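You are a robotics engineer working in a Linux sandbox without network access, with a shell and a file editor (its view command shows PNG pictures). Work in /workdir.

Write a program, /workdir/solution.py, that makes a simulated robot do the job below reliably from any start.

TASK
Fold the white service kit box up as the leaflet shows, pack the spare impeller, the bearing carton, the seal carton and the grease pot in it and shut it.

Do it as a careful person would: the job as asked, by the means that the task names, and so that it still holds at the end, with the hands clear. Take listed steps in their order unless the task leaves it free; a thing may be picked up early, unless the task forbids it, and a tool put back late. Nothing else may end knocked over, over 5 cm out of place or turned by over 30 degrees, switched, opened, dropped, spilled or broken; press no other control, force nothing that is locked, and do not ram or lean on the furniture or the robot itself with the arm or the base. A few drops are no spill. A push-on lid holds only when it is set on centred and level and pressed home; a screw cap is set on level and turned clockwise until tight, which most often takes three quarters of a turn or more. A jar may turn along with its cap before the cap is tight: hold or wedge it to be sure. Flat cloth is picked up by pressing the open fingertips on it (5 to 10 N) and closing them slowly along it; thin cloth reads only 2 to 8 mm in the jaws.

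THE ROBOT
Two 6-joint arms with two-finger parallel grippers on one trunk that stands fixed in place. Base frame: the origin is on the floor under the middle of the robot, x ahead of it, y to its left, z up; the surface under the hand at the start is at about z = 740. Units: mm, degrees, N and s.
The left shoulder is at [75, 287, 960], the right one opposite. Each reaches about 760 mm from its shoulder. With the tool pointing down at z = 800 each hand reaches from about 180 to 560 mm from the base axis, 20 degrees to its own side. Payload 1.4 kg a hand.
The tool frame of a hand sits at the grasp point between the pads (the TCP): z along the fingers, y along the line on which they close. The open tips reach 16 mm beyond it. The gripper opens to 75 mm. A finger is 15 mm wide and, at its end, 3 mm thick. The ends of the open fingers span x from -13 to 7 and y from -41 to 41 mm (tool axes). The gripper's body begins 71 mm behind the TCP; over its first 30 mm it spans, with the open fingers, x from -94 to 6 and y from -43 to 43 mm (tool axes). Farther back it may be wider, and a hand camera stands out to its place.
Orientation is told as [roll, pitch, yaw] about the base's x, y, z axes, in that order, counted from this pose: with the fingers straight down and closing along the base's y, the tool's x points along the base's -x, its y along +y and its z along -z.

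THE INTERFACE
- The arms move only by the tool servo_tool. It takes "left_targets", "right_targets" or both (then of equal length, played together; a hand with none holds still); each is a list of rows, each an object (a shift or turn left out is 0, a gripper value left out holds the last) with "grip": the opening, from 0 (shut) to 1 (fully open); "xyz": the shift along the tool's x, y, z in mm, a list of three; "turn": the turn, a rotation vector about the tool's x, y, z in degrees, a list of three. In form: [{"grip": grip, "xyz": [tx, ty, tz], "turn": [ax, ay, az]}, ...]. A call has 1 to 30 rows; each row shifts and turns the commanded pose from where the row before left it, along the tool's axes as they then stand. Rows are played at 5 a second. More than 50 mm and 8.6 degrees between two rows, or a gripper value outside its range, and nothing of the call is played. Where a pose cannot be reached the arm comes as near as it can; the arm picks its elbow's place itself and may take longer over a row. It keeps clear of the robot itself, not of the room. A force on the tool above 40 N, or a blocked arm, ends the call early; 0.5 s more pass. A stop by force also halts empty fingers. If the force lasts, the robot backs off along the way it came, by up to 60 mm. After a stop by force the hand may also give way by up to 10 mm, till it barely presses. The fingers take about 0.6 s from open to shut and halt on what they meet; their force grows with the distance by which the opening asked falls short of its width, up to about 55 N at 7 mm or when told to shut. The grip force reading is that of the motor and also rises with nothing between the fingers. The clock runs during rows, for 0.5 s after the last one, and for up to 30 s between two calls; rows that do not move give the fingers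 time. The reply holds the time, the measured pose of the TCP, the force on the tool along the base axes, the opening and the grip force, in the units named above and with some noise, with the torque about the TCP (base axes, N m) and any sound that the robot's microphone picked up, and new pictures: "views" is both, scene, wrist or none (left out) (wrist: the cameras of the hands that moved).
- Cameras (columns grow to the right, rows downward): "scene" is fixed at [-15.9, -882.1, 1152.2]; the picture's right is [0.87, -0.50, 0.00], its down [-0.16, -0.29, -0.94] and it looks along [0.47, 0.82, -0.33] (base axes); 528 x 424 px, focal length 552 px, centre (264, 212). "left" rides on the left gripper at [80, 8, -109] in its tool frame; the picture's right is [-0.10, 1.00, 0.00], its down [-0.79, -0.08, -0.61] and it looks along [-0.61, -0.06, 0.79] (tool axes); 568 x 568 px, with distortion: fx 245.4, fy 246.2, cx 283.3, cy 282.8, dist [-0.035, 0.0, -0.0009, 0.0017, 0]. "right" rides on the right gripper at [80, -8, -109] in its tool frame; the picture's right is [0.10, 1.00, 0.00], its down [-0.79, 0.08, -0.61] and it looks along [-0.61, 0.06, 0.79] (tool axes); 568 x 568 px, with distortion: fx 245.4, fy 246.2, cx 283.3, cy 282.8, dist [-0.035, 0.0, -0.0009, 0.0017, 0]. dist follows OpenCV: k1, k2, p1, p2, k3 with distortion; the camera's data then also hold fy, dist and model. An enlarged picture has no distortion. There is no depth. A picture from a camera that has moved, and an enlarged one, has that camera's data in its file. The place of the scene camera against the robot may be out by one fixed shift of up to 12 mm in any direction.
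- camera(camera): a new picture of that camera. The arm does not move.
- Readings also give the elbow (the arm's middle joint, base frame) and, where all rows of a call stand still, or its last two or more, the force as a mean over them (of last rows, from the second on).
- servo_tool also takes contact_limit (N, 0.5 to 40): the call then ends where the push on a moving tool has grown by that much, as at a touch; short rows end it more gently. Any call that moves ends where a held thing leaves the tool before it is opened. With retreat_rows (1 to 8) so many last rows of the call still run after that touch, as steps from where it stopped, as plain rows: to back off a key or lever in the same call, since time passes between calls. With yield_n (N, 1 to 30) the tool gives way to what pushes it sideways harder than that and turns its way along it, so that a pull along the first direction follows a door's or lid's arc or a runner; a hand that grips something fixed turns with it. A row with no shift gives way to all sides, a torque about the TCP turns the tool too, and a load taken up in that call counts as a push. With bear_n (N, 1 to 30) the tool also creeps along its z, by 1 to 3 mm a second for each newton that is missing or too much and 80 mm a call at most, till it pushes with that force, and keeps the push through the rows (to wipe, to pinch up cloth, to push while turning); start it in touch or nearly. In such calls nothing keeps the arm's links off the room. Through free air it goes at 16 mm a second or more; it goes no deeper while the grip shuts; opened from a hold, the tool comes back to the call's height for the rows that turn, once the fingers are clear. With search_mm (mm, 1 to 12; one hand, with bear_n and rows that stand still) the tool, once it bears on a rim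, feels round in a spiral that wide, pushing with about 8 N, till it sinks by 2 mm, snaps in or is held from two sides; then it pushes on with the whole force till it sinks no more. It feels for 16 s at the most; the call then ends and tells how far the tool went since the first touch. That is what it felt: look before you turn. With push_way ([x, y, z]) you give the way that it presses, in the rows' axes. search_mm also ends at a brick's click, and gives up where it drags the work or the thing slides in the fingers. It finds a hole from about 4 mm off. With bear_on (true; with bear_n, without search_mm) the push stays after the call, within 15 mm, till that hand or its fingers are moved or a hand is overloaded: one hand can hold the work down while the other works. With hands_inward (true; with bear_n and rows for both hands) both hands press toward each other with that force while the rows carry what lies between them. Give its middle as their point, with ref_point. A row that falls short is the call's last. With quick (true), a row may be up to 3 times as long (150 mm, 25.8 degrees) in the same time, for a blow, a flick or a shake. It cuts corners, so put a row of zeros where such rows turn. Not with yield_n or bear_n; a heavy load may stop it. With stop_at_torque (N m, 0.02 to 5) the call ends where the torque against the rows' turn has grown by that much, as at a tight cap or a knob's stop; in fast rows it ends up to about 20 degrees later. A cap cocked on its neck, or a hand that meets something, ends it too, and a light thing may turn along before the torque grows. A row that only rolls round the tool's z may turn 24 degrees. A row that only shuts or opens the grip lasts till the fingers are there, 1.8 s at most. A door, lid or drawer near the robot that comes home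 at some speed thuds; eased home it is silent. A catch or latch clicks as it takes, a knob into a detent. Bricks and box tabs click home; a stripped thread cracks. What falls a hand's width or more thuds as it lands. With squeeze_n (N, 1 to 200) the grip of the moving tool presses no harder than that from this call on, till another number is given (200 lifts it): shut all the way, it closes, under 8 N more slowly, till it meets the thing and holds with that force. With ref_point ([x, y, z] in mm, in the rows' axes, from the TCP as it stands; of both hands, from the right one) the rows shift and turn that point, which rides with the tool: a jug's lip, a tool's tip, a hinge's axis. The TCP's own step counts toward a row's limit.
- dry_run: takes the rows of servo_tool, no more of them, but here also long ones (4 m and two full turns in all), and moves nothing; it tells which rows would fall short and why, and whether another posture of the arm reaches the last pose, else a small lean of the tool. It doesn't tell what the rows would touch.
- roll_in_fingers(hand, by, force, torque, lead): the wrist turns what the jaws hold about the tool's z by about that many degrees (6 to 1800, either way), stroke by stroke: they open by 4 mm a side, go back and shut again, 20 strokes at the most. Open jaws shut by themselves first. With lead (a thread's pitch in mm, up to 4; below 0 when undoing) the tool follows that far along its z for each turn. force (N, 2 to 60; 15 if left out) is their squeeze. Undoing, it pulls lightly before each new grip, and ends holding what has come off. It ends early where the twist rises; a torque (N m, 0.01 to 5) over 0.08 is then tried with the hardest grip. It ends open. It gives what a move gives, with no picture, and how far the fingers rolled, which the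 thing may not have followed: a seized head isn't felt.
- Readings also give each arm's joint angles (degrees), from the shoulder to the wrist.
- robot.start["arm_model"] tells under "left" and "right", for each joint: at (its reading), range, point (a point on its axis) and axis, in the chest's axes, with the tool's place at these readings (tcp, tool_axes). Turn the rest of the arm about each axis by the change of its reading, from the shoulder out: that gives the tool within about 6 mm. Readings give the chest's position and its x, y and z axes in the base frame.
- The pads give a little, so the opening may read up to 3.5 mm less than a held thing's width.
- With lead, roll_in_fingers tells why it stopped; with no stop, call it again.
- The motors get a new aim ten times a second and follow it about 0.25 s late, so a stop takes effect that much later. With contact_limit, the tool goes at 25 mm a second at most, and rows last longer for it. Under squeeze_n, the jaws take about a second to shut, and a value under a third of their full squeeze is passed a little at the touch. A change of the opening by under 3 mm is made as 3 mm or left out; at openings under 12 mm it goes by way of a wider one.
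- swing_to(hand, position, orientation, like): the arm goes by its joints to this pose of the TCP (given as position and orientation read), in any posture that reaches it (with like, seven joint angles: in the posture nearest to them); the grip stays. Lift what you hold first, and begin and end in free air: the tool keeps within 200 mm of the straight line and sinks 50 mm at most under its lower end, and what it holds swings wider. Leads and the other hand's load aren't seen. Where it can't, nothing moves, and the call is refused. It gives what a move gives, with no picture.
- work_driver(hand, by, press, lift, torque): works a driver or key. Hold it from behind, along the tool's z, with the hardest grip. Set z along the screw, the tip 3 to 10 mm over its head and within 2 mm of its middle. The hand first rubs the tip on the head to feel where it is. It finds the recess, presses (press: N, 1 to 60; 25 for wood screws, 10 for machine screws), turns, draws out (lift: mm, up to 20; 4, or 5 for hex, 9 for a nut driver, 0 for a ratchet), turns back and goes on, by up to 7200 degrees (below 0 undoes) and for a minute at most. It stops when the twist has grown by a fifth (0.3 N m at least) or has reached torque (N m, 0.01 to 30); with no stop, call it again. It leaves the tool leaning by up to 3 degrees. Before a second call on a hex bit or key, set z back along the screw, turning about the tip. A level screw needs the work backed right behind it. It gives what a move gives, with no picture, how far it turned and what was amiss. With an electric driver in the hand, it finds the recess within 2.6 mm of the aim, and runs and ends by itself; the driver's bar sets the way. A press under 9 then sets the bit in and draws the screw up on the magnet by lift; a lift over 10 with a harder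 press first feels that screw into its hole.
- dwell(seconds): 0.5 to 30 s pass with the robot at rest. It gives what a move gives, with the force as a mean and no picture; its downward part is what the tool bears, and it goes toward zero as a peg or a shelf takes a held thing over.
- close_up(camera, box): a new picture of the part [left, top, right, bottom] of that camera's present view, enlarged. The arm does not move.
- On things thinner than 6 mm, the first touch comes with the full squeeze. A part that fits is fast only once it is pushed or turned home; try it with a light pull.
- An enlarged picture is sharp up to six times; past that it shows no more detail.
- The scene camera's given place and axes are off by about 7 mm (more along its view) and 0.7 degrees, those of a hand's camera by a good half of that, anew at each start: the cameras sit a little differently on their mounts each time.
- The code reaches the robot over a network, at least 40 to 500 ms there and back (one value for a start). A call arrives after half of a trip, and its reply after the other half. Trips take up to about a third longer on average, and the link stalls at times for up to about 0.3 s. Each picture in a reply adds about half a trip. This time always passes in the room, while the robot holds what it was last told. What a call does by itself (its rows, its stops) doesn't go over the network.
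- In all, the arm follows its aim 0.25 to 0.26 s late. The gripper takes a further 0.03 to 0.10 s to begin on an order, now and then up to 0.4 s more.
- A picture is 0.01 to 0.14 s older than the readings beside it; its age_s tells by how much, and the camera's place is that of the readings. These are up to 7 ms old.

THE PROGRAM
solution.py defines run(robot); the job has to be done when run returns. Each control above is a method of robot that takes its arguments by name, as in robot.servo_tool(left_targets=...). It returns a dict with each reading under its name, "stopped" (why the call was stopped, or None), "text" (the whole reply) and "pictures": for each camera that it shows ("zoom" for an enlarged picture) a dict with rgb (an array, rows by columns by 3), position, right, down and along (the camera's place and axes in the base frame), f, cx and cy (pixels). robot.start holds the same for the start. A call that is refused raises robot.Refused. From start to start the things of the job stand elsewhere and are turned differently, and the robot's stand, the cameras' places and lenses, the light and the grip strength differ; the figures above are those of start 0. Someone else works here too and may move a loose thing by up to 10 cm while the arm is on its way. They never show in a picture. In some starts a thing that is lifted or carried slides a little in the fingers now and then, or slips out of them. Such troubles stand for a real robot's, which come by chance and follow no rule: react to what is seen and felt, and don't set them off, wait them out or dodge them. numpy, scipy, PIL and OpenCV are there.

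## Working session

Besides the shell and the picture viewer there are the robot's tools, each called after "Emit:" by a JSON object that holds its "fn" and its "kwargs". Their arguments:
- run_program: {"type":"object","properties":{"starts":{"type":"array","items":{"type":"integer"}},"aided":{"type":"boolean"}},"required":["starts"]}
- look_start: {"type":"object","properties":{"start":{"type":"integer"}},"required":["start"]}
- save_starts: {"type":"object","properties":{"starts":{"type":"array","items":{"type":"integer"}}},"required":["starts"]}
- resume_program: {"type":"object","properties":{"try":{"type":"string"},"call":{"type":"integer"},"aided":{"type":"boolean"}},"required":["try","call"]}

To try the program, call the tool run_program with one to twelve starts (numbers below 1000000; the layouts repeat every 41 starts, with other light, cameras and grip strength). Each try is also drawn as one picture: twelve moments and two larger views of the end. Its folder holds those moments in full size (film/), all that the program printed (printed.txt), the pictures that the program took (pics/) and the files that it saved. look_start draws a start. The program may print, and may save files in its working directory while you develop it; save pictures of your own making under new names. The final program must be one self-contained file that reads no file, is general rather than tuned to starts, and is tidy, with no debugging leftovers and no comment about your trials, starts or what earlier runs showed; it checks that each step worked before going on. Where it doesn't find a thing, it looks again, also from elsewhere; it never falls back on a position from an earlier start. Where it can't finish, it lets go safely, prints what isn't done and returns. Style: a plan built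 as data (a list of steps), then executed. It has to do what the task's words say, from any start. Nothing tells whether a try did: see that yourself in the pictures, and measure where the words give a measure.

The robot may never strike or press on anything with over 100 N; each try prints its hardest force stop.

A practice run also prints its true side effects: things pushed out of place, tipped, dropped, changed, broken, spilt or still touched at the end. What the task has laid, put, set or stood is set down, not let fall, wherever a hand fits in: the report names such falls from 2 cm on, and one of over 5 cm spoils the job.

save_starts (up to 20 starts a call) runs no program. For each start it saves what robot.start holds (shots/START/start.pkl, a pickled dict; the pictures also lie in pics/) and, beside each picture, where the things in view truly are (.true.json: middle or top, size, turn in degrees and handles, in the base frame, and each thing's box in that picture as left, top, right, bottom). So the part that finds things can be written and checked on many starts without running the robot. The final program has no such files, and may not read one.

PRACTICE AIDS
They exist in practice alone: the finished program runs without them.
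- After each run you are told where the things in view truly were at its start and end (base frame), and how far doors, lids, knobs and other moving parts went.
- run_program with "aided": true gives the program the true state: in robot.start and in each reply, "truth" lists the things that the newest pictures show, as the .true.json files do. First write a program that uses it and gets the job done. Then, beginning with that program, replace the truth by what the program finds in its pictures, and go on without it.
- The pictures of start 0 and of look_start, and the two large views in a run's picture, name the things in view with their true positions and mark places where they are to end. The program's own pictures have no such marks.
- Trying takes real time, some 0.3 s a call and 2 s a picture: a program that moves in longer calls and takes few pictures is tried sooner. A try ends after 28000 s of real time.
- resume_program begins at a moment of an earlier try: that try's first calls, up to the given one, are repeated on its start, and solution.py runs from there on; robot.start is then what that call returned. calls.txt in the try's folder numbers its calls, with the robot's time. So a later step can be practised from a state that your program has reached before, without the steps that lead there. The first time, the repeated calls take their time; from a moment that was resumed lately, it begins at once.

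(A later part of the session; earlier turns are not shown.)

View /tmp/m.png

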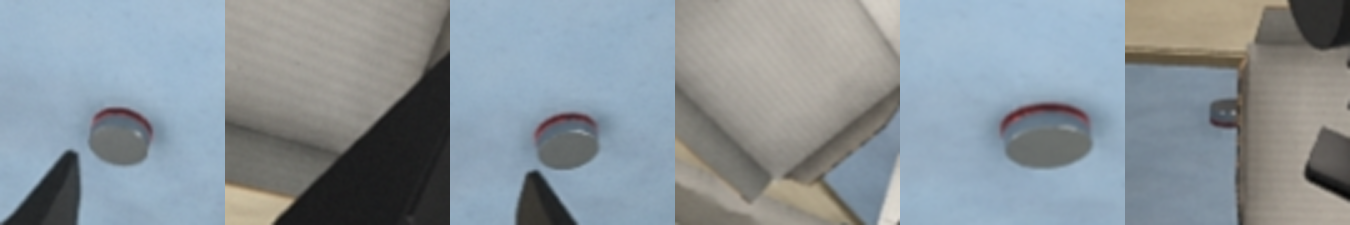

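```bash
cd /workdir; bash dev/seg 099_start60 369 523 135 | grep -v "^[0-9]*\(tr\|la\|__\) " | awk 'NR<=24 || /SEEN|STEP|pair|SAYS/ || ($1+0>=486)' | cut -c1-150; echo; bash dev/seg 099_start57 338 368 140 | tail -14;  echo; bash dev/seg 099_start85 72 83 170
```

```text
SEEN 369 t779 s0.81 RBE=91 RS=84 @393,31,-179 d1,-3,-0
STEP 369 lift the front wall
  pair ('left', ((18.1), 1, -12), (((0.0), (43.3)), 315, -0.2, 0.4))
377ra l@-17,-200,8 e1,0,-2 F1,0,-1 w75/0
378ra l@-17,-200,-0 e1,0,-2 F1,-1,-6 w75/0
379ra l@-17,-194,-0 e1,-1,-2 F-3,4,-2 w75/0
380ra l@-16,-195,-0 e2,-2,-2 F-3,6,-1 w75/0
381ra l@-17,-194,12 e1,-2,5 F0,6,1 w75/0 IW=2 WT=2 FW=5
382ra l@-17,-192,21 e1,-1,3 F0,7,1 w75/0 IW=5 WT=6 FW=7
383ra l@-17,-189,32 e1,1,4 F0,7,0 w75/0 IW=8 WT=9 FW=10
384ra l@-17,-185,40 e1,1,1 F0,8,0 w75/0 IW=10 WT=11 FW=12
385ra l@-15,-158,47 e3,25,1 r4,0,-0 F1,-1,2 w75/0 FW=1 WT=-1 IW=-1
386ra l@-22,-144,53 e-4,35,-1 r7,1,0 F1,0,1 w75/0
387ra l@-18,-201,101 e1,-1,-0 F-1,0,2 w75/0
SEEN 392 t825 s0.80 FW=1 IW=-1 WT=-1 @393,31,-179 d1,-4,-0
  pair ('left', ((18.1), 1, -12), (((0.0), (43.3)), 315, -0.2, 0.4))
400ra l@-17,-200,7 e1,0,-3 F0,-1,-1 w75/0
401ra l@-19,-200,-0 e-1,0,-2 F1,-1,-6 w75/0
402ra l@-18,-195,0 e0,-2,-1 F-4,2,-1 w75/0
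403ra l@-18,-196,-0 e1,-3,-2 F-4,8,-2 w75/0
404ra l@-18,-195,12 e0,-2,6 F0,7,-0 w75/0 IW=2 WT=3 FW=4
405ra l@-18,-192,25 e0,-1,5 F0,8,0 w75/1 IW=6 WT=7 FW=8
406ra l@-18,-188,35 e0,1,4 F-1,8,0 w75/0 IW=9 WT=10 FW=10
407ra l@-18,-184,43 e0,1,2 F0,7,0 w75/0 IW=11 WT=12 FW=13
SEEN 414 t870 s0.81 FW=1 IW=-1 WT=-1 @393,30,-179 d1,-4,-1
  pair ('left', ((18.1), 1, -12), (((0.0), (43.3)), 315, -0.2, 0.4))
SEEN 437 t916 s0.81 FW=1 IW=-1 WT=-1 @393,30,-179 d1,-4,-1
  pair ('left', ((18.1), 1, -12), (((0.0), (43.3)), 315, -0.2, 0.4))
SEEN 459 t961 s0.80 FW=0 IW=0 WT=0 @393,29,-179 d1,-3,-1
  pair ('left', ((18.1), 1, -12), (((0.0), (43.3)), 315, -0.2, 0.4))
SEEN 486 t1012 s0.82 FW=14 IW=0 WT=-0 @393,29,-179 d1,-3,-1
STEP 486 roll the front wall into its slots
  pair ('left', (10, -15, 1, -20), ((20, 50), 135, -0.2, 0.4))
494ro l@20,-206,18 e5,-1,-2 F0,0,-2 w58/0
495ro l@17,-206,10 e2,-1,2 F-1,1,-6 w58/0
496ro l@16,-205,7 e1,-12,-0 r-2,0,1 F-2,4,-5 w58/1
497ro l@17,-188,30 e2,-3,1 F-1,2,2 w58/0 WT=1 FW=22
498ro l@17,-174,53 e2,-2,3 F0,3,1 w58/0 IW=4 WT=5 FW=33
499ro l@17,-158,69 e2,-3,2 F-1,3,-0 w58/0 IW=7 WT=8 FW=42
500ro l@17,-134,85 e2,1,5 F-2,2,0 w58/0 FW=58
501ro l@17,-109,94 e2,3,6 r2,0,-1 F-2,3,-2 w58/0 FW=72
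502ro l@16,-82,95 e1,6,1 r2,0,-0 F-1,2,1 w58/0 IW=6 WT=7 FW=89
503ro l@16,-72,94 e1,6,-2 r2,0,-0 F-1,5,-0 w58/0 IW=10 WT=12 FW=91 RFE=96 LFE=97
504ro l@16,-63,90 e1,4,-1 F-1,5,-2 w58/0 IW=13 WT=20 RFE=103 LFE=104
505ro l@16,-53,82 e1,4,-2 F-1,5,-4 w58/0 WT=36 LS=84
506ro l@15,-46,71 e0,4,-3 F-2,2,-3 w58/0 WT=53
507ro l@22,-78,63 e7,-22,-6 r-4,-1,0 F2,-1,-5 w55/0 WT=45 IW=5 FW=89 RFE=92 LFE=92
508ro l@24,-85,57 e9,-28,-2 r-5,-2,0 F-1,1,-12 w54/0 WT=34 IW=1 FW=91
509ro l@25,-84,58 e10,-28,9 r-5,-2,0 F-2,2,-19 w54/0
510ro l@25,-81,56 e10,-29,13 r-5,-2,0 F-4,6,-21 w56/0 WT=53 FW=93 RFE=123 RS=83 LFE=121 LS=82
511ro l@26,-97,49 e11,-9,40 r-2,-2,-2 F-9,5,-32 w32/0 WT=82 FW=110 IW=-2 RFE=160 RS=64 LFE=160 LS=64
512ro l@11,-57,26 e0,0,0 F0,1,-5 w33/5 WT=103 IW=6 FW=118 RFE=171 RS=50 LFE=171 LS=50
SAYS 512 roll the front wall into its slots: stopped in row 3 (left hand): the force on the tool passed its limit at 40 N (the readings
513le l@11,-57,27 e0,0,1 F0,0,-6 w33/4 r@24,52,4 e0,0,0 F0,0,-5 w0/44
514le l@12,-57,26 e1,0,-1 F0,0,-3 w47/0 WT=98 FW=116 RFE=170 RS=53 LFE=170 LS=53
515le l@24,-61,85 e-3,-5,1 F-1,0,1 w47/0 IW=2 WT=55 RFE=102 FW=67 RS=68 LFE=102 LS=69
516le r@22,49,6 e-1,-3,1 F-1,-1,-2 w14/0 box392,26,741,-179,0 RFE=99 FW=65 LBE=93 LFE=99
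517le r@17,65,59 e1,-4,-1 F0,1,2 w14/0 LBE=91
SEEN 523 t1074 s0.81 FW=65 IW=2/80 LFE=99/91 LS=69 RFE=99/94 RS=68 WT=55/-21 @391,26,-179 d-1,-3,-0
  pair ('left', (10, -15, 1, -20), ((20, 50), 135, -0.2, 0.4))

357ro l@12,-56,81 e-3,1,-3 F-1,4,-2 w58/0 WT=38
358ro l@12,-50,72 e-3,0,-2 F-1,2,-4 w58/0 WT=53 RS=87
359ro l@14,-64,63 e-1,-8,-6 F2,-1,-5 w55/0 WT=76 IW=11 FW=77
360ro l@14,-65,53 e-1,-8,-6 F2,-1,-6 w55/0 WT=94 FW=73 RS=90 LS=90
361ro l@14,-64,53 e-1,-8,4 F0,0,-13 w55/0 IW=12
362ro l@14,-65,52 e-1,-13,9 r-2,0,1 F-4,5,-18 w54/0 IW=15
363ro l@15,-93,46 e0,-6,37 r-2,0,-1 F-9,4,-28 w33/11 WT=66 IW=59 FW=82 RFE=95 LFE=95 RS=92 LS=92
ODD 364 stopped in row 3 (left hand): the force on the tool passed its limit at 40 N (the readings are from after the stop); the commanded p
364ro l@10,-75,6 e0,0,0 F-1,0,-5 w32/1 IW=73 FW=90 WT=85 RFE=90 LFE=90 RS=89 LS=89
SAYS 364 roll the front wall into its slots: stopped in row 3 (left hand): the force on the tool passed its limit at 40 N (the readings are 
365le l@10,-75,6 e0,0,0 F0,1,-7 w32/1 r@24,47,4 e0,0,0 F1,0,-6 w0/38
366le l@10,-82,7 e0,-7,1 F0,2,-7 w45/0 FW=88
367le l@21,-65,53 e-4,4,-10 r1,0,2 F1,-1,6 w47/6 box382,31,760,-178,12 IW=62 FW=84 WT=67 BW=12 LFE=89
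368le r@32,42,14 e4,-1,3 F0,0,-2 w14/0 box381,35,763,-177,13 IW=63 BW=11

72se r@-472,414,1 e5,6,1 F-1,-1,-7 w43/18 gre424,-548,749,166,0
73se r@-473,414,1 e4,7,0 F1,0,-1 w43/18
74se r@-468,410,2 e9,2,1 F-1,-1,-4 w59/0
75se r@-477,409,42 e0,1,2 F-1,-1,2 w59/0
ITEM 76 grea r off6 @430,-544,740 d6,4 y14 tilt0
  pair ('left', ((50, -50), 180, -0.2, -0.4), ((-50, 220), 270, 0.1, 0.4))
77tr l@50,-47,40 e0,3,-3 F-3,-2,-1 w0/35
78tr r@-45,217,43 e5,-3,0 F0,2,0 w0/40
ODD 81 stopped in row 4 (right hand): the force on the tool passed its limit at 40 N (the readings are from after the stop); the commanded pose is now the measured one []
81dr l@68,35,4 e0,0,0 F-1,-1,-1 w0/35 r@-160,212,5 e0,0,0 F1,0,-0 w0/0 box426,48,742,154,0
SAYS 81 lift the right side: stopped in row 4 (right hand): the force on the tool passed its limit at 40 N (the readings are from after the stop); the commanded pose is n
82le l@68,34,3 e0,-2,-0 F-1,-1,-5 w0/35 r@-159,212,5 e0,0,0 F0,1,-2 w0/0
83le r@-157,216,5 e2,3,-0 F1,0,-4 w14/0
```

```bash
cd /workdir; ls; ls dev src; wc src/*.py; cat src/p4_folding.py
```

```text
dev
geo.py
pics
runs
shots
solution.py
src
start0
view
dev:
__pycache__
ba.pkl
ba.py
bench0.pkl
bench1.pkl
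blk.py
build.py
c1.py
c2.py
c3.py
cal.py
cal2.pkl
cal2.py
cal3.py
cal4.py
cal5.py
cal6.py
ck
ck.py
col.py
col2.pkl
col2.py
col3.py
col4.pkl
col4.py
col5.py
col6.py
core.py
dv.py
dv_old.py
e1.py
e10.py
e11.py
e12.py
e13.py
e14.py
e15.py
e2.py
e20.py
e21.py
e22.py
e23.py
e24.py
e25.py
e26.py
e27.py
e3.py
e4.py
e5.py
e6.py
e7.py
e8.py
e9.py
ed.py
ex.py
fake.py
kin.py
lay.py
lg
lib.py
lifts
lp
ls
mont.py
off.py
off2.py
old_crimp.py
old_p4.py
old_raise_back.py
old_sweep.py
plot.py
pp.py
raw.py
rl
rr
s1.py
s2.py
s3.py
sc1.py
sc2.py
seg
sides.py
sides2.py
sm
sol_088.py
sol_094.py
src_094
src_ctx10a
src_ctx11a
src_ctx12a
src_ctx13a
src_ctx14a
src_ctx14b
src_ctx5
src_ctx7a
src_ctx8a
src_ctx9a
stub_begin.py
sv.py
t1.py
t10.py
t11.py
t12.py
t13.py
t14.py
t15.py
t16.py
t17.py
t18.py
t19.py
t2.py
t20.py
t21.py
t3.py
t4.py
t5.py
t6.py
t7.py
t8.py
t9.py
tr
u1.py
u2.py
u3.py
u4.py
u5.py
u6.py
u7.py
u8.py
u9.py
vb.py
vi.py
vl.py
vr.py
vs.py
vt.py

src:
p1_geometry.py
p2_sight.py
p3_motion.py
p4_folding.py
p5_packing.py
p6_plan.py
   426   2677  18760 src/p1_geometry.py
   504   3578  27352 src/p2_sight.py
   461   2762  24153 src/p3_motion.py
   533   3957  30304 src/p4_folding.py
   334   1895  15291 src/p5_packing.py
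   238   1499  11834 src/p6_plan.py
  2496  16368 127694 total


# --------------------------------------------------------------------------- folding

CREASE_MOMENT = 1.35e-3     # N m for each mm of a crease's length, once it yields
CREASE_YIELD = 10.0         # degrees from which a fold stays in part
CREASE_SET = 0.56           # the share of the rest that stays
SETTING_TIME = 5.0          # s for which a fold is held so that it sets


def crease_moment(name, rest, angle):
    """The moment that holds a crease at an angle, N m."""
    share = np.clip((angle - rest) / (rest / CREASE_SET + CREASE_YIELD - rest), 0, 1)
    return CREASE_MOMENT * norm(PANEL[name].corners[1] - PANEL[name].corners[0]) * share


def crease_frame(box, name, along):
    """A point on a crease, the ways out to the panel when flat, along the crease and up."""
    panel = PANEL[name]
    out, axis, up = (box.way(way, panel.parent) for way in (panel.out, panel.axis, Z))
    return box.point(panel.hinge, panel.parent) + axis * along, out, axis, up


def edge_spots(name):
    """Places along a crease from which the panel's far edge is straight ahead."""
    panel = PANEL[name]
    offsets = panel.corners - panel.hinge
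    ends = offsets[offsets @ panel.out > panel.width - 0.5] @ panel.axis
    shares = (0.4, 0.6) if name == "inner wall" else (0.2, 0.5, 0.8)
    return [ends.min() + np.ptp(ends) * share for share in shares]


def rolled(out, up, roll, flip, lean):
    """Tool axes that close across a crease, with the hand's top rolled inward and leaned along it."""
    y, z = flip * (out * cosd(roll) + up * sind(roll)), out * sind(roll) - up * cosd(roll)
    return np.c_[cross(y, z), y, z] @ turn(Y, lean)


def lowest_x(axes):
    """The x of the fingertips' end that comes lowest."""
    return 0.5 - 5.5 * np.clip(axes[2, 0] * 10, -1, 1)


def cleared(aim):
    """The pose above an aim from which the hand is free to travel."""
    return aim.backed(45).shifted(35 * Z)


def pressing(spots, force, against=np.zeros(3), shapes=()):
    """The path and its variants for shut fingers that press the card down while the box takes these shapes."""
    def path(box, spot, heading, ahead, aside):
        axes = tool_axes(np.array([ahead, aside, -1]), turn(Z, heading) @ X)
        aim = Aim(box.point([*spot, CARD]), axes, 0, np.array([lowest_x(axes), 0, TIP]), against - force * Z)
        return [replace(pose, shape=shape) for shape in ({}, *shapes) for pose in (aim, cleared(aim))]
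    return path, product(spots, range(0, 360, 45), (-0.2, 0.1, 0.4), (-0.8, -0.4, 0, 0.4, 0.8))


def steadiness(bench, work, holds):
    """For each hold, a margin against the work turning the box on the table or tipping it over the table's edge."""
    edge = np.array([bench.edge, 0, TABLE])
    turning = abs(cross(work.p - holds.p[:, None], work.force)[..., 2]).max(1) / (36 * np.maximum(-holds.force[:, 2], 12))
    pinning = cross(holds.p - edge, holds.force)[:, 1] + cross(work.p - edge, work.force)[:, 1].min()
    return np.minimum(25 * (1 - turning), pinning / 20)


class Hold:
    """While it lasts, the helping hand presses the card down, and the working hand is at its first aim."""

    def __init__(self, rig, path, ways, helping, helps):
        self.rig, self.path, self.helping = rig, path, helping
        self.hand, self.way, self.help = rig.choose_pair(path, ways, helping, helps, partial(steadiness, rig.bench))

    def __enter__(self):
        rig, helper = self.rig, other(self.hand)
        aims = self.path(rig.box, *self.way)
        rig.approach(self.hand, aims[0])
        rig.look(self.hand)
        press, above = self.helping(rig.box, *self.help)[:2]
        rig.travel(helper, above)
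        rig.land({helper: press})
        rig.belief.nudged(1.5, 0.4)
        rig.look(self.hand)
        return self

    def __exit__(self, trouble, *_):
        rig, helper = self.rig, other(self.hand)
        if not trouble:
            rig.go(helper, rig.aim[helper].eased(), cleared(rig.aim[helper]), step=20)


def lift_edge(rig, name, span=64):
    """Start a fold: one fingertip presses inside the crease, the other squeezes the edge, the hand rolls."""
    width = PANEL[name].width
    pressing_down, rolling = (-3.5, 23, -1.5, 7), [(0, 27, 4.5, 7), (4, 27, 4.5, 7), (9, 27, 4.5, 6.5), (15, 26, 4.5, 5.5), (22, 24, 4.5, 4)]

    def straddle(box, along, flip, roll, press=0.0, lift=0.0, inward=0.0, opening=FULL_OPENING, bite=0):
        hinge, out, _, up = crease_frame(box, name, along)
        axes, force = rolled(out, up, roll, flip, 0), lift * (up * cosd(roll) - out * sind(roll))
        tip = np.array([lowest_x(axes), -flip * (opening / 2 + np.clip(1.5 + roll / 3, 0, 3)), TIP])
        return Aim(hinge - out * (span + 3 - width) + up * CARD / 2, axes, opening, tip,
                   force - press * up - inward * out, cross(flip * axes[:, 1] * opening / 1000, force), bite)

    def squeezing(box, along, flip, roll, press, lift, inward):
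        return straddle(box, along, flip, roll, press, lift, inward, span - roll / 6, 26)

    def path(box, *way):
        return [*[squeezing(box, *way, *state) for state in (*rolling[::-1], pressing_down)], straddle(box, *way, -3).shifted(35 * Z)]

    def at(*state):
        return squeezing(box, *way, *state).shifted(off)

    hand, way = rig.choose(path, product(edge_spots(name), (1, -1)))
    rig.approach(hand, path(rig.box, *way)[-1], rig.sweep(hand, path(rig.box, *way)))
    rig.look(hand)
    box = rig.box
    rig.go(hand, straddle(box, *way, -3.5).shifted(10 * Z), step=15)
    rig.go(hand, straddle(box, *way, -3.5, 2), step=4, rest=1)
    touch = straddle(box, *way, -3.5, 2, 0, 1.5, span)
    rig.track(hand, [touch] * 2, most=6, step=3, rest=2)
    off = rig.where(hand) - touch.p
    squeeze, pressed = (12, 14, 10)[rig.attempt % 3], at(*pressing_down)
    stages = [(replace(pressed, bite=0), {})] * 2 + [(pressed, {"rest": 3, "squeeze_n": force}) for force in (7, squeeze)]
    stages += [(at(*state), {"swing": 0.8, "persist": 2}) for state in rolling]
    trim = 0.0
    for aim, options in stages:
        rig.go(hand, replace(aim, force=aim.force + trim * Z), **options)
        trim = np.clip(trim + 0.6 * (aim.force - rig.felt(hand))[2], -7, 4)
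    loose = [straddle(box, *way, *state).shifted(off + up * Z) for *state, up in ((5, 8, 0), (5, 8), (-3, 40))]
    rig.go(hand, at(5, 14, 0, 4), *loose, rest=1, persist=2)
    rig.go(hand, loose[-1].shifted(35 * Z), step=25, squeeze_n=200)


def raise_edge(rig, name, angle, tip, thrust):
    """Start a fold: the pad of an open finger thrusts against the edge of `tip` and carries it up."""
    width = (PANEL[tip].hinge - PANEL[name].hinge) @ PANEL[name].out + PANEL[tip].width

    def touch(box, along, flip, skew, a, onward=0.0, thrust=0.0, lead=0.0):
        hinge, out, _, up = crease_frame(box, name, along)
        axes = rolled(out, up, 0.2 * a - 5, flip, 0) @ turn(Z, skew)
        pad = np.array([0.5, flip * FULL_OPENING / 2, TIP - min(width * sind(box.angle(name)) + CARD / 2, 10)])
        force = onward * (up * cosd(a) - out * sind(a)) - thrust * min(1, (100 - a) / 85) * (out * cosd(a) + up * sind(a))
        return Aim(hinge + width * (out * cosd(a + lead) + up * sind(a + lead)), axes, FULL_OPENING, pad, force, shape={name: a})

    def path(box, *way):
        rest = box.angle(name)
        beside = touch(box, *way, rest).shifted(7 * box.way(PANEL[name].out, PANEL[name].parent))
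        return [beside.shifted((18 + width * sind(angle)) * Z), beside, *[touch(box, *way, a, need + 0.6, thrust, 300 / width) for a in (rest, 15, angle)]]

    need = crease_moment(name, 0, 90) / width * 1000
    out = rig.box.way(PANEL[name].out)
    with Hold(rig, path, product(edge_spots(tip), (1, -1), (0, -12, 12)), *pressing(behind(name), 10 + 1.2 * thrust, 0.35 * thrust * out)) as hold:
        hand, way, box = hold.hand, hold.way, rig.box
        rest, beside = box.angle(name), path(box, *way)[1]
        rig.go(hand, beside.shifted(8 * Z))
        rig.go(hand, replace(beside, force=-1.5 * Z), step=4, rest=1)
        rig.go(hand, touch(box, *way, rest, -1.5, 2), rest=1)
        rig.go(hand, touch(box, *way, rest, -1, thrust))
        low, a, extra = rig.where(hand)[2] - width * sind(rest), rest, 0.0
        for _ in range(25):
            aim = touch(box, *way, a, need + extra, thrust, 300 / width)
            rig.go(hand, aim, step=3)
            before, a = a, np.degrees(np.arcsin(np.clip((rig.where(hand)[2] - low) / width, 0, 1)))
            extra += 0.6 * (a - before < 120 / width)
            if a > angle or extra > 2.5 or (touch(box, *way, a).p - rig.where(hand)) @ out > 25:
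                break
        rig.go(hand, rig.here(hand).shifted(5 * out), path(box, *way)[0])


def behind(name, backs=(50, 90, 130)):
    """Places on a panel's parent that lie behind its crease."""
    panel, parent = PANEL[name], PANEL[PANEL[name].parent]
    spots = [panel.hinge - panel.out * back + panel.axis * along for back in backs for along in range(-60, 61, 30)]
    return [tuple(spot[:2]) for spot in spots if (spot @ parent.normals.T < (parent.corners * parent.normals).sum(1) - 14).all()]


def pushing(box, name, along, roll, flip, lean, need, depth, opening=0):
    """A finger whose back touches a panel's outside near its edge; `need` N at the edge turn the panel."""
    panel = PANEL[name]
    out, radial, onward = box.way(panel.out), box.way(panel.out, name), box.way(Z, name)
    angle = (atand(radial[2], radial @ out) + 45) % 360 - 45
    edge = box.point(panel.hinge + panel.axis * along + panel.out * panel.width - Z * CARD / 2, name)
    axes = rolled(out, Z, roll, flip, lean)
    if angle < 90 + roll:       # the edge lies against the finger's back, where only friction carries it up
        p = edge + (out * sind(roll) - Z * cosd(roll)) * depth + flip * axes[:, 1] * (3 + depth / 6)
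        slope = min(90 - angle, 9 - roll)
        force = (Z * sind(slope) - out * cosd(slope)) * need / sind(angle + slope)
    else:
        p = edge - radial * depth * 0.8 - onward * (1 + 3.5 * cosd(angle - 90 - roll))
        force = onward * need * panel.width / (panel.width - depth * 0.8)
    return Aim(p, axes, opening, np.array([lowest_x(axes), -flip * opening / 2, TIP]), force)


def fold_over(rig, name, angle):
    """Push a lifted panel over to an angle while the other hand holds its parent down."""
    width = PANEL[name].width

    def path(box, along, flip, lean, first, last):
        rest, out = box.angle(name), box.way(PANEL[name].out)

        def at(a):
            roll, depth = np.interp(a, (30, 90), (first, last)), np.interp(a, (60, 90), (min(width * sind(rest), 12), 12))
            need = np.interp(a, (22, 36, 60, 90), (900, 1150, 1150, 900)) * crease_moment(name, rest, a + 4) / width
            need += np.interp(a, (134, 146), (0, 4))        # then the ears bend too
            return replace(pushing(box.folded({name: a}), name, along, roll, flip, lean, need, depth), shape={name: a})
        beside = at(rest).eased().shifted(8 * out)
        pushes = [at(a) for a in np.r_[np.linspace(rest, 132, 10), np.linspace(132, angle, 4)[1:]]]
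        back = [at(a).eased() for a in np.linspace(angle, 0.55 * angle, 4)[1:]]
        return [beside.shifted(30 * Z), beside, *pushes, *back, back[-1].shifted(4 * out + 35 * Z)]

    ways = product(edge_spots(name), (1, -1), (-25, 0, 25, 45), np.array([-30, -20]) + max(rig.box.angle(name), 10), (0, 20))
    with Hold(rig, path, ways, *pressing(behind(name, (50, 90)), 20, shapes=[{name: a} for a in (90, 120, angle)])) as hold:
        hand, aims, out = hold.hand, path(rig.box, *hold.way), rig.box.way(PANEL[name].out)
        rig.go(hand, aims[0], aims[1].shifted(8 * Z), step=15)
        rig.go(hand, replace(aims[1], force=-Z), step=3, rest=1)
        off = Z * np.clip((rig.where(hand) - aims[1].p)[2], -2, 3)
        rig.go(hand, aims[1].shifted(off + 1.5 * Z), aims[2].shifted(off + 1.5 * Z), aims[3].shifted(off - 2 * Z), step=3, rest=1)
        off = off + out * np.clip((rig.where(hand) - aims[3].p) @ out, -12, 0)
        aims = [aim.shifted(off) for aim in aims]
        rig.go(hand, *[aim.shifted(-3 * Z) for aim in aims[4:6]], step=3)
        rig.track(hand, aims[6:-4] + aims[-5:-4] * 2, free=rig.box.way(PANEL[name].axis), step=4)
        for _ in range(3):      # the last degrees, against the ears, go by force
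            lack = np.clip(13 + rig.felt(hand) @ (Z + 0.4 * out), 0, 3)
            rig.go(hand, replace(rig.aim[hand], force=rig.aim[hand].force - lack * Z), rest=1)
        rig.wait(SETTING_TIME)
        rig.go(hand, *aims[-4:], step=15)


def twist_ear(rig, name, last=154):
    """Pinch an ear from above and turn it round its crease while the other hand holds the base."""
    ear, side = PANEL[name], PANEL[name].parent

    def path(box, flip, upright, lean, ahead):
        rest = box.angle(name)

        def at(a, opening=CARD, upright=upright):
            shape = {side: upright, name: a}
            bent = box.folded(shape)
            out, top = bent.way(ear.out, name), bent.way(PANEL[side].out, name)
            pinch = bent.point(ear.hinge + ear.out * (32 if flip < 0 else 36) + PANEL[side].out * 2, name)
            axes = tool_axes(-top * cosd(lean) + out * sind(lean), flip * out)
            torque = bent.way(ear.axis, name) * crease_moment(name, rest, a) * (opening == CARD)
            return Aim(pinch, axes, opening, torque=torque, bite=9 * (opening == CARD), shape=shape, touching=(name, side))
        first, final = replace(at(rest + ahead, 60), p=at(rest, 60, box.angle(side)).p, shape={}), at(90, 30, 87)
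        return [first.backed(40), first, *[at(a) for a in np.linspace(rest + ahead, last, 6)],
< truncated lines 408-438 >
...5))))
    spots = [tuple(panel.hinge + 24 * panel.out + along * panel.axis)[:2] for along in (-40, -15, 15, 40)]
    with Hold(rig, path, ways, *pressing(spots, 21, shapes=[tipped(angle)])) as hold:
        hand, aims = hold.hand, path(rig.box, *hold.way)
        rig.go(hand, *aims[:2])
        rig.pinch(hand, aims[2], 30)
        rig.go(hand, *aims[3:9], swing=5)
        rig.wait(SETTING_TIME)
        rig.go(hand, *aims[9:11], swing=5)
    rig.go(hand, *aims[11:], swing=5, squeeze_n=200)


def swing_lid(rig, helped=130, last=161):
    """Put the shut fingers behind the lifted lid and push it up and over, so that both its creases set.

    The other hand holds the tray until the lid comes down over it; from then on the tray slides a little."""
    def shape(a):
        return {"back wall": min(a, 90), "lid": max(a - 90, 0)}

    def path(box, along, flip, first, lean):
        rest = box.angle("back wall") + box.angle("lid")

        def at(a, off=0.0, force=1.5, deep=1):
            bent = box.folded(shape(a))
            roll, under = np.interp(a, (20, 100, 160), (first, -25, -10)), np.interp(a, (20, 60, 130, 160), (15, 20, 45, 80))
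            gap = max(under * sind(roll + 90 - a), 0) + 4 + off
            axes = rolled(box.way(Y), Z, roll, flip, lean)
            return Aim(bent.point([along, 343 - under * deep, -gap], "flap"), axes, 0, force=bent.way(force * Z, "flap"),
                       shape=shape(a), touching=("flap",), alone=a > helped)
        back = [replace(at(a, force=0), shape={}, touching=("flap", "lid"), alone=True) for a in np.linspace(last, 80, 4)[1:]]
        return [at(rest, 12, 0, -1.5), at(rest, 12, 0), *map(at, np.r_[np.linspace(rest, helped, 7), np.linspace(helped, last, 4)[1:]]), *back, back[-1].backed(40)]

    ways = product((-45, 0, 45), (1, -1), (-55, -40), (-30, 0, 30))
    with Hold(rig, path, ways, *pressing(product((-45, 0, 45), (-40, -25)), 14, shapes=[shape(helped)])) as hold:
        hand, aims = hold.hand, path(rig.box, *hold.way)
        rig.go(hand, *aims[:9], step=15)
    for name, angle in shape(helped).items():
        rig.belief.expect(name, angle, 10)
    rig.park(other(hand))
    rig.go(hand, *aims[9:-4], step=15)
    rig.wait(SETTING_TIME)
    rig.go(hand, *aims[-4:], step=20)
    rig.belief.x[PLACE] -= 35 * rig.box.way(Y)


def change_to(box, goal):
    return np.r_[goal[:2] - box.place[:2], wrapped(goal[2] - box.place[2])]


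def carry(rig, goal):
    """Pinch a standing wall and slide the box to a new place."""
    change = change_to(rig.box, goal)

    def path(box, u, v, flip, lean):
        thick = CARD if abs(u) > 90 else 10
        axes = rolled(box.way(X if thick == CARD else Y), Z, 0, flip, lean)
        first = Aim(box.point([u, v, 36]), axes, thick, bite=9, touching=tuple(INDEX))
        aims = []
        for share in np.linspace(0, 1, 5):
            moved = Box(box.place + change * share, box.angles)
            aims.append(replace(first, p=moved.point([u, v, 36]), axes=moved.axes @ box.axes.T @ axes, shape={"place": tuple(moved.place)}))
        before, after = (replace(aim, opening=30, bite=0) for aim in (aims[0], aims[-1]))
        return [before.backed(40), before, *aims, after, after.backed(40)]

    walls = {"left side": (-96.5, -30), "right side": (96.5, -30), "inner wall": (0, -83.2)}
    spots = [spot for name, spot in walls.items() if rig.box.angle(name) > 80]
    hand, way = rig.choose(path, [(*spot, flip, lean) for spot, flip, lean in product(spots, (1, -1), (-30, 0, 30))])
    aims = path(rig.box, *way)
    rig.approach(hand, aims[0], rig.sweep(hand, aims))
    rig.look(hand)
    aims = path(rig.box, *way)
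    rig.go(hand, *aims[:2])
    rig.pinch(hand, aims[2], 30)
    rig.go(hand, *aims[3:-2], step=12, rest=2)
    rig.belief.x[PLACE] += change
    rig.go(hand, *aims[-2:], squeeze_n=200)


def twist_panel(rig, name, pinches, carried, last):
    """Pinch a panel of the lid and turn it round its crease while the other hand holds the base.

    `pinches` are places on the flat blank; `carried` are the angles by which the lid may give way meanwhile."""
    panel, moving = PANEL[name], (name, "back wall", "lid")

    def path(box, pinch, flip, lean, ahead, given):
        rest = np.array([box.angle(crease) for crease in moving])

        def at(angles, opening=CARD):
            shape = dict(zip(moving, angles))
            bent, inward = box.folded(shape), turn(Z, lean) @ -Y
            axes = tool_axes(bent.way(inward, name), bent.way(flip * cross(inward, Z), name))
            torque = bent.way(panel.axis, name) * crease_moment(name, rest[0], angles[0]) * (opening == CARD)
            return Aim(bent.point([*pinch, CARD / 2], name), axes, opening, torque=torque, bite=9 * (opening == CARD),
                       shape=shape, touching=(name,))
        first, final = rest + [ahead, 0, 0], np.array([last, *(rest[1:] + given * np.array([0.6, 0.4]))])
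        start = replace(at(first, 40), p=at(rest).p, shape={})
        loose = max(0.6 * last, first[0]), *(rest[1:] + final[1:]) / 2
        return [start.backed(35), start, *map(at, np.linspace(first, final, 7)), at(loose).eased(), at(loose, 22), at(loose, 22).backed(30)]

    ways = product(pinches, (1, -1), (-45, -30, -15, -7, 0, 7, 15, 30, 45), (0, 20), carried)
    with Hold(rig, path, ways, *pressing(product((-55, 0, 55), (-45, -10)), 12)) as hold:
        hand, aims = hold.hand, path(rig.box, *hold.way)
        rig.go(hand, *aims[:2])
        rig.pinch(hand, aims[2], 40)
        for aim in aims[3:-3]:
            rig.go(hand, aim, swing=7, persist=2)
        rig.wait(SETTING_TIME)
        rig.go(hand, *aims[-3:], swing=8, step=15, squeeze_n=200, persist=2)


def twist_wing(rig, name):
    twist_panel(rig, name, [(123 * np.sign(PANEL[name].hinge[0]), 274)], (0, -15), 154)


def twist_flap(rig):
    """The flap is left well short of square: it then presses on the front wall and keeps the lid shut."""
    twist_panel(rig, "flap", [(-40, 329), (40, 329)], (0, -12), 100)


def shut_lid(rig):
    """One hand stands the back wall up and lowers the lid; the other holds the front wall as a shoehorn for the flap."""
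    def horn(box, u, flip, lean):
        def at(roll, gap, down=0):
            return Aim(box.point([u, -78, 54]), rolled(box.way(-Y), Z, -roll, flip, lean), gap,
                       np.array([0.5, -flip * gap / 2, TIP - 11]), -down * Z, touching=tuple(INDEX))
        return [at(45, 40, 3), at(45, 40).shifted(60 * Z), at(45, 27, 4), at(35, 30, 1), at(25, 35), at(14, 40), at(14, 40).backed(50)]

    def path(box, along, flip, lean, last):
        back, lid = box.angle("back wall"), box.angle("lid")

        def at(upright, over, reach, push, drag=0.0, off=0.0):
            a, shape = upright + over, {"back wall": upright, "lid": over}
            bent, axes = box.folded(shape), rolled(box.way(Y), Z, np.interp(a, (45, 110, 180), (-60, -45, last)), flip, lean)
            spot = [along, 137.5 + reach, -off - np.interp(a, (45, 90, 160), (8, 4, 0))]
            return Aim(bent.point(spot, "lid"), axes, 0, force=bent.way([0, drag * push, push], "lid"), shape=shape, touching=("lid",))
        reach, low = np.interp(back + lid, (45, 85), (140, 15)), max(back, 42)
        sliding = [at(back + (low - back) * share, lid + 10 * share, reach + (15 - reach) * share, 0.5 + share) for share in (0, 0.33, 0.67, 1)]
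        rising = [at(a, lid + 14, 18, np.interp(a, (42, 90), (1, 3.5))) for a in np.linspace(low, 90, 4)[1:]]
        climbing = [at(90, *state, 0.6) for state in ((57, 35, 3.5), (61, 65, 2.5), (63, 95, 2), (64, 115, 2))]
        closing = [at(90, over, 110, push, 0.2) for over, push in ((63, 4), (66, 7), (72, 8), (78, 8), (82, 9))]
        return [at(back, lid, reach, 0, off=15).backed(35), at(back, lid, reach, 0, off=15), *sliding, *rising, *climbing, *closing,
                at(90, 90, 110, 12, 0.2)]

    with Hold(rig, path, product((-30, 0, 30), (1, -1), (-30, 0, 30), (-30, -15)), horn, product((-25, 0, 25), (1, -1), (-20, 0, 20))) as hold:
        hand, helper, aims = hold.hand, other(hold.hand), path(rig.box, *hold.way)
        horns = horn(rig.box, *hold.help)
        rig.go(helper, horns[2], step=4, rest=1, persist=3)
        for aim in aims[:14]:
            rig.go(hand, aim, step=8, persist=3)
            if (rig.where(hand) - aim.p) @ rig.box.way(Y) > 28:
                raise Trouble("the lid is caught")
        for aim in horns[3:6]:
            rig.go(helper, aim, swing=3, persist=3)
        for aim in aims[14:-1]:
            rig.go(hand, aim, step=4, rest=1, persist=3)
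        rig.go(helper, horns[6], persist=3)
    for share in (0.1, 0.4, 0.7, 1):
        if rig.where(hand)[2] > aims[-1].p[2]:
            rig.go(hand, replace(aims[-1], force=aims[-1].force * share), step=3, rest=2)
    rig.wait(SETTING_TIME)
    rig.go(hand, aims[-1].eased().shifted(15 * Z), step=5)
    rig.go(hand, aims[-1].eased().shifted(120 * Z + 60 * rig.box.way(Y)), step=20)


def roll_front(rig, opening=58):
    """Push the front wall up and the inner wall over it, then squeeze the two until the tabs click."""
    names = "front wall", "wall top", "inner wall"

    def straddle(box, along, flip, lean, v, z, gap, roll=0, inner=False, **load):
        """The fingertip outside the wall, or the inner one, is at v and z."""
        axes = rolled(box.way(-Y), Z, roll, flip, lean)
        return Aim(box.point([-along, v, z]), axes, gap, np.array([lowest_x(axes), (0.5 - inner) * flip * gap, TIP]),
                   shape=dict(zip(names, (90, 90, np.interp(z, (20, 52), (90, 10))))), **load)

    def from_flat(box, roll, *way):
        rest, out = [box.angle(name) for name in names], box.way(-Y)

        def push(angles, need, depth=14):
            shape = dict(zip(names, angles))
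            tilt = np.interp(sum(angles), (40, 120), (-10, roll))
            return replace(pushing(box.folded(shape), "inner wall", way[0], tilt, *way[1:], need, depth, opening), shape=shape)
        under = push(rest, 0.6, 16)
        beside = under.eased().shifted(12 * out)
        rising = [under] + [push((a, rest[1] + 4, rest[2] + 3), 2.2, 18) for a in np.linspace(rest[0] + 10, 90, 6)]
        over = [push((88, a, 10), 4) for a in np.linspace(15, 60, 4)]
        down = [straddle(box, *way, v, z, 56, inner=True, force=pull * out - 7 * Z)     # leaning out, the wall top clears the ears
                for v, z, pull in ((-56, 69, 2), (-57, 59, 2), (-56, 49, 1.5), (-52, 43, 0))]
        return [beside.shifted(40 * Z), beside, *rising, *over, *down]

    def from_half_rolled(box, _, *way):
        """The outer finger stands the front wall up before the inner one comes down on the inner wall."""
        rest, out = box.angle(names[0]), box.way(-Y)
        rising = [replace(straddle(box, *way, -89 - 35 * cosd(a), 35 * sind(a), 62, -25, force=-push * out), shape={names[0]: a}, touching=names)
                  for a, push in zip(np.linspace(rest, 88, 4), (0, 2, 4, 6))]
        beside = rising[0].shifted(12 * out)
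        return [beside.shifted(45 * Z), beside, *rising, straddle(box, *way, -90, 35, 44, -10, force=-4 * out - 7 * Z, touching=names)]

    def squeezes(box, way, z):
        """Lift the tabs over the base to their slots, then draw the inner wall down."""
        return [straddle(box, *way, -88, z, 10, tilt, force=-down * Z, bite=10, touching=names)
                for tilt, down in ((5, 3), (-6, 3), (10, 7), (10, 18))]

    def path(box, *way):
        begun = sum(box.angle(name) for name in names) > 125
        return (from_half_rolled if begun else from_flat)(box, *way) + squeezes(box, way[1:], 9)

    ways = product((0, 10), (-15, 15), (1, -1), (-20, 0, 20))
    with Hold(rig, path, ways, *pressing([(u, v) for u in (-20, 0, 20) for v in (30, 50)], 18)) as hold:
        hand, box, way, aims = hold.hand, rig.box, hold.way[1:], path(rig.box, *hold.way)
        rig.go(hand, aims[0], aims[1].shifted(12 * Z))
        rig.go(hand, aims[1], step=3)
        for aim in aims[2:-4]:
            rig.go(hand, aim, step=6, persist=3)
        rig.heard = ""
        for down in (3, 10, 16):
            rig.go(hand, straddle(box, *way, -87.5, 9, 31, 5, force=-down * Z), step=5, rest=1, squeeze_n=10, persist=3)
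            if rig.where(hand)[2] < TABLE + 15:
                break
        for z in (11, 17, 17):
            for aim, squeeze in zip(squeezes(box, way, z), (45, 45, 8, 12)):
                if "click" not in rig.heard:
                    rig.go(hand, aim, rest=3, squeeze_n=squeeze, persist=3)
            if "click" in rig.heard:
                break
            rig.go(hand, *[straddle(box, *way, -90, up, 17, 5) for up in (9, 20)], step=5, rest=1, persist=3)
        free, top = straddle(box, *way, -95, 12, 24), straddle(box, *way, -83.5, 54, 0)
        rig.go(hand, free, free.backed(58), top.shifted(12 * Z), step=20, squeeze_n=200)
        if "click" in rig.heard:
            rig.go(hand, top, replace(top, force=-18 * Z), step=4, rest=2)
            rig.go(hand, top, top.backed(40), step=15)


def drag(rig, goal, force=12):
    """Slide the blank over the table, pressing it down with both hands."""
    start, change = rig.box.place, 1.1 * change_to(rig.box, goal)
    spots = [list(product((-50, 0, 50), vs)) for vs in ((-120, -50), (160, 220))]
    count = int(max(norm(change[:2]) / 20, abs(change[2]) / 5)) + 1

    def path(box, spot, heading, ahead, aside, count=1):
        axes = tool_axes(np.array([ahead, aside, -1]), turn(Z, heading) @ X)
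        points = [Box(start + change * share, box.angles).point([*spot, CARD]) for share in np.linspace(0, 1, count + 1)]
        pull = unit(points[1] - points[0]) * 0.42 * force
        aims = [Aim(p, axes, 0, np.array([lowest_x(axes), 0, TIP]), pull - force * Z) for p in points]
        return [aims[0].eased().shifted(40 * Z), *aims, aims[-1].eased().shifted(40 * Z)]

    ways = [list(product(part, range(0, 360, 90), (-0.2, 0.1, 0.4, 0.7), (-0.4, 0, 0.4))) for part in spots]
    hand, *chosen = rig.choose_pair(path, ways[0], path, ways[1], lambda work, holds: 99 + 0 * holds.opening)
    paths = {h: path(rig.box, *way, count) for h, way in zip((hand, other(hand)), chosen)}
    rig.approach(hand, paths[hand][0])
    rig.travel(other(hand), paths[other(hand)][0])
    rig.look(hand)
    rig.move({h: [aims[1].eased(), replace(aims[1], force=-force * Z), *aims[1:-1]] for h, aims in paths.items()}, step=8, rest=2)
    spots = [rig.where(h) for h in paths]
    rig.move({h: [rig.here(h), rig.here(h).shifted(60 * Z)] for h in paths}, step=20)
    before = [aims[1].p for aims in paths.values()]
    turned = atand(*(spots[1] - spots[0])[1::-1]) - atand(*(before[1] - before[0])[1::-1])
    middle = np.mean(spots, 0) + turn(Z, turned) @ (rig.box.origin - np.mean(before, 0))
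    rig.belief.x[PLACE] = *middle[:2], start[2] + wrapped(turned)
    rig.belief.nudged(0.15 * norm(change[:2]), 0.15 * abs(change[2]))
```

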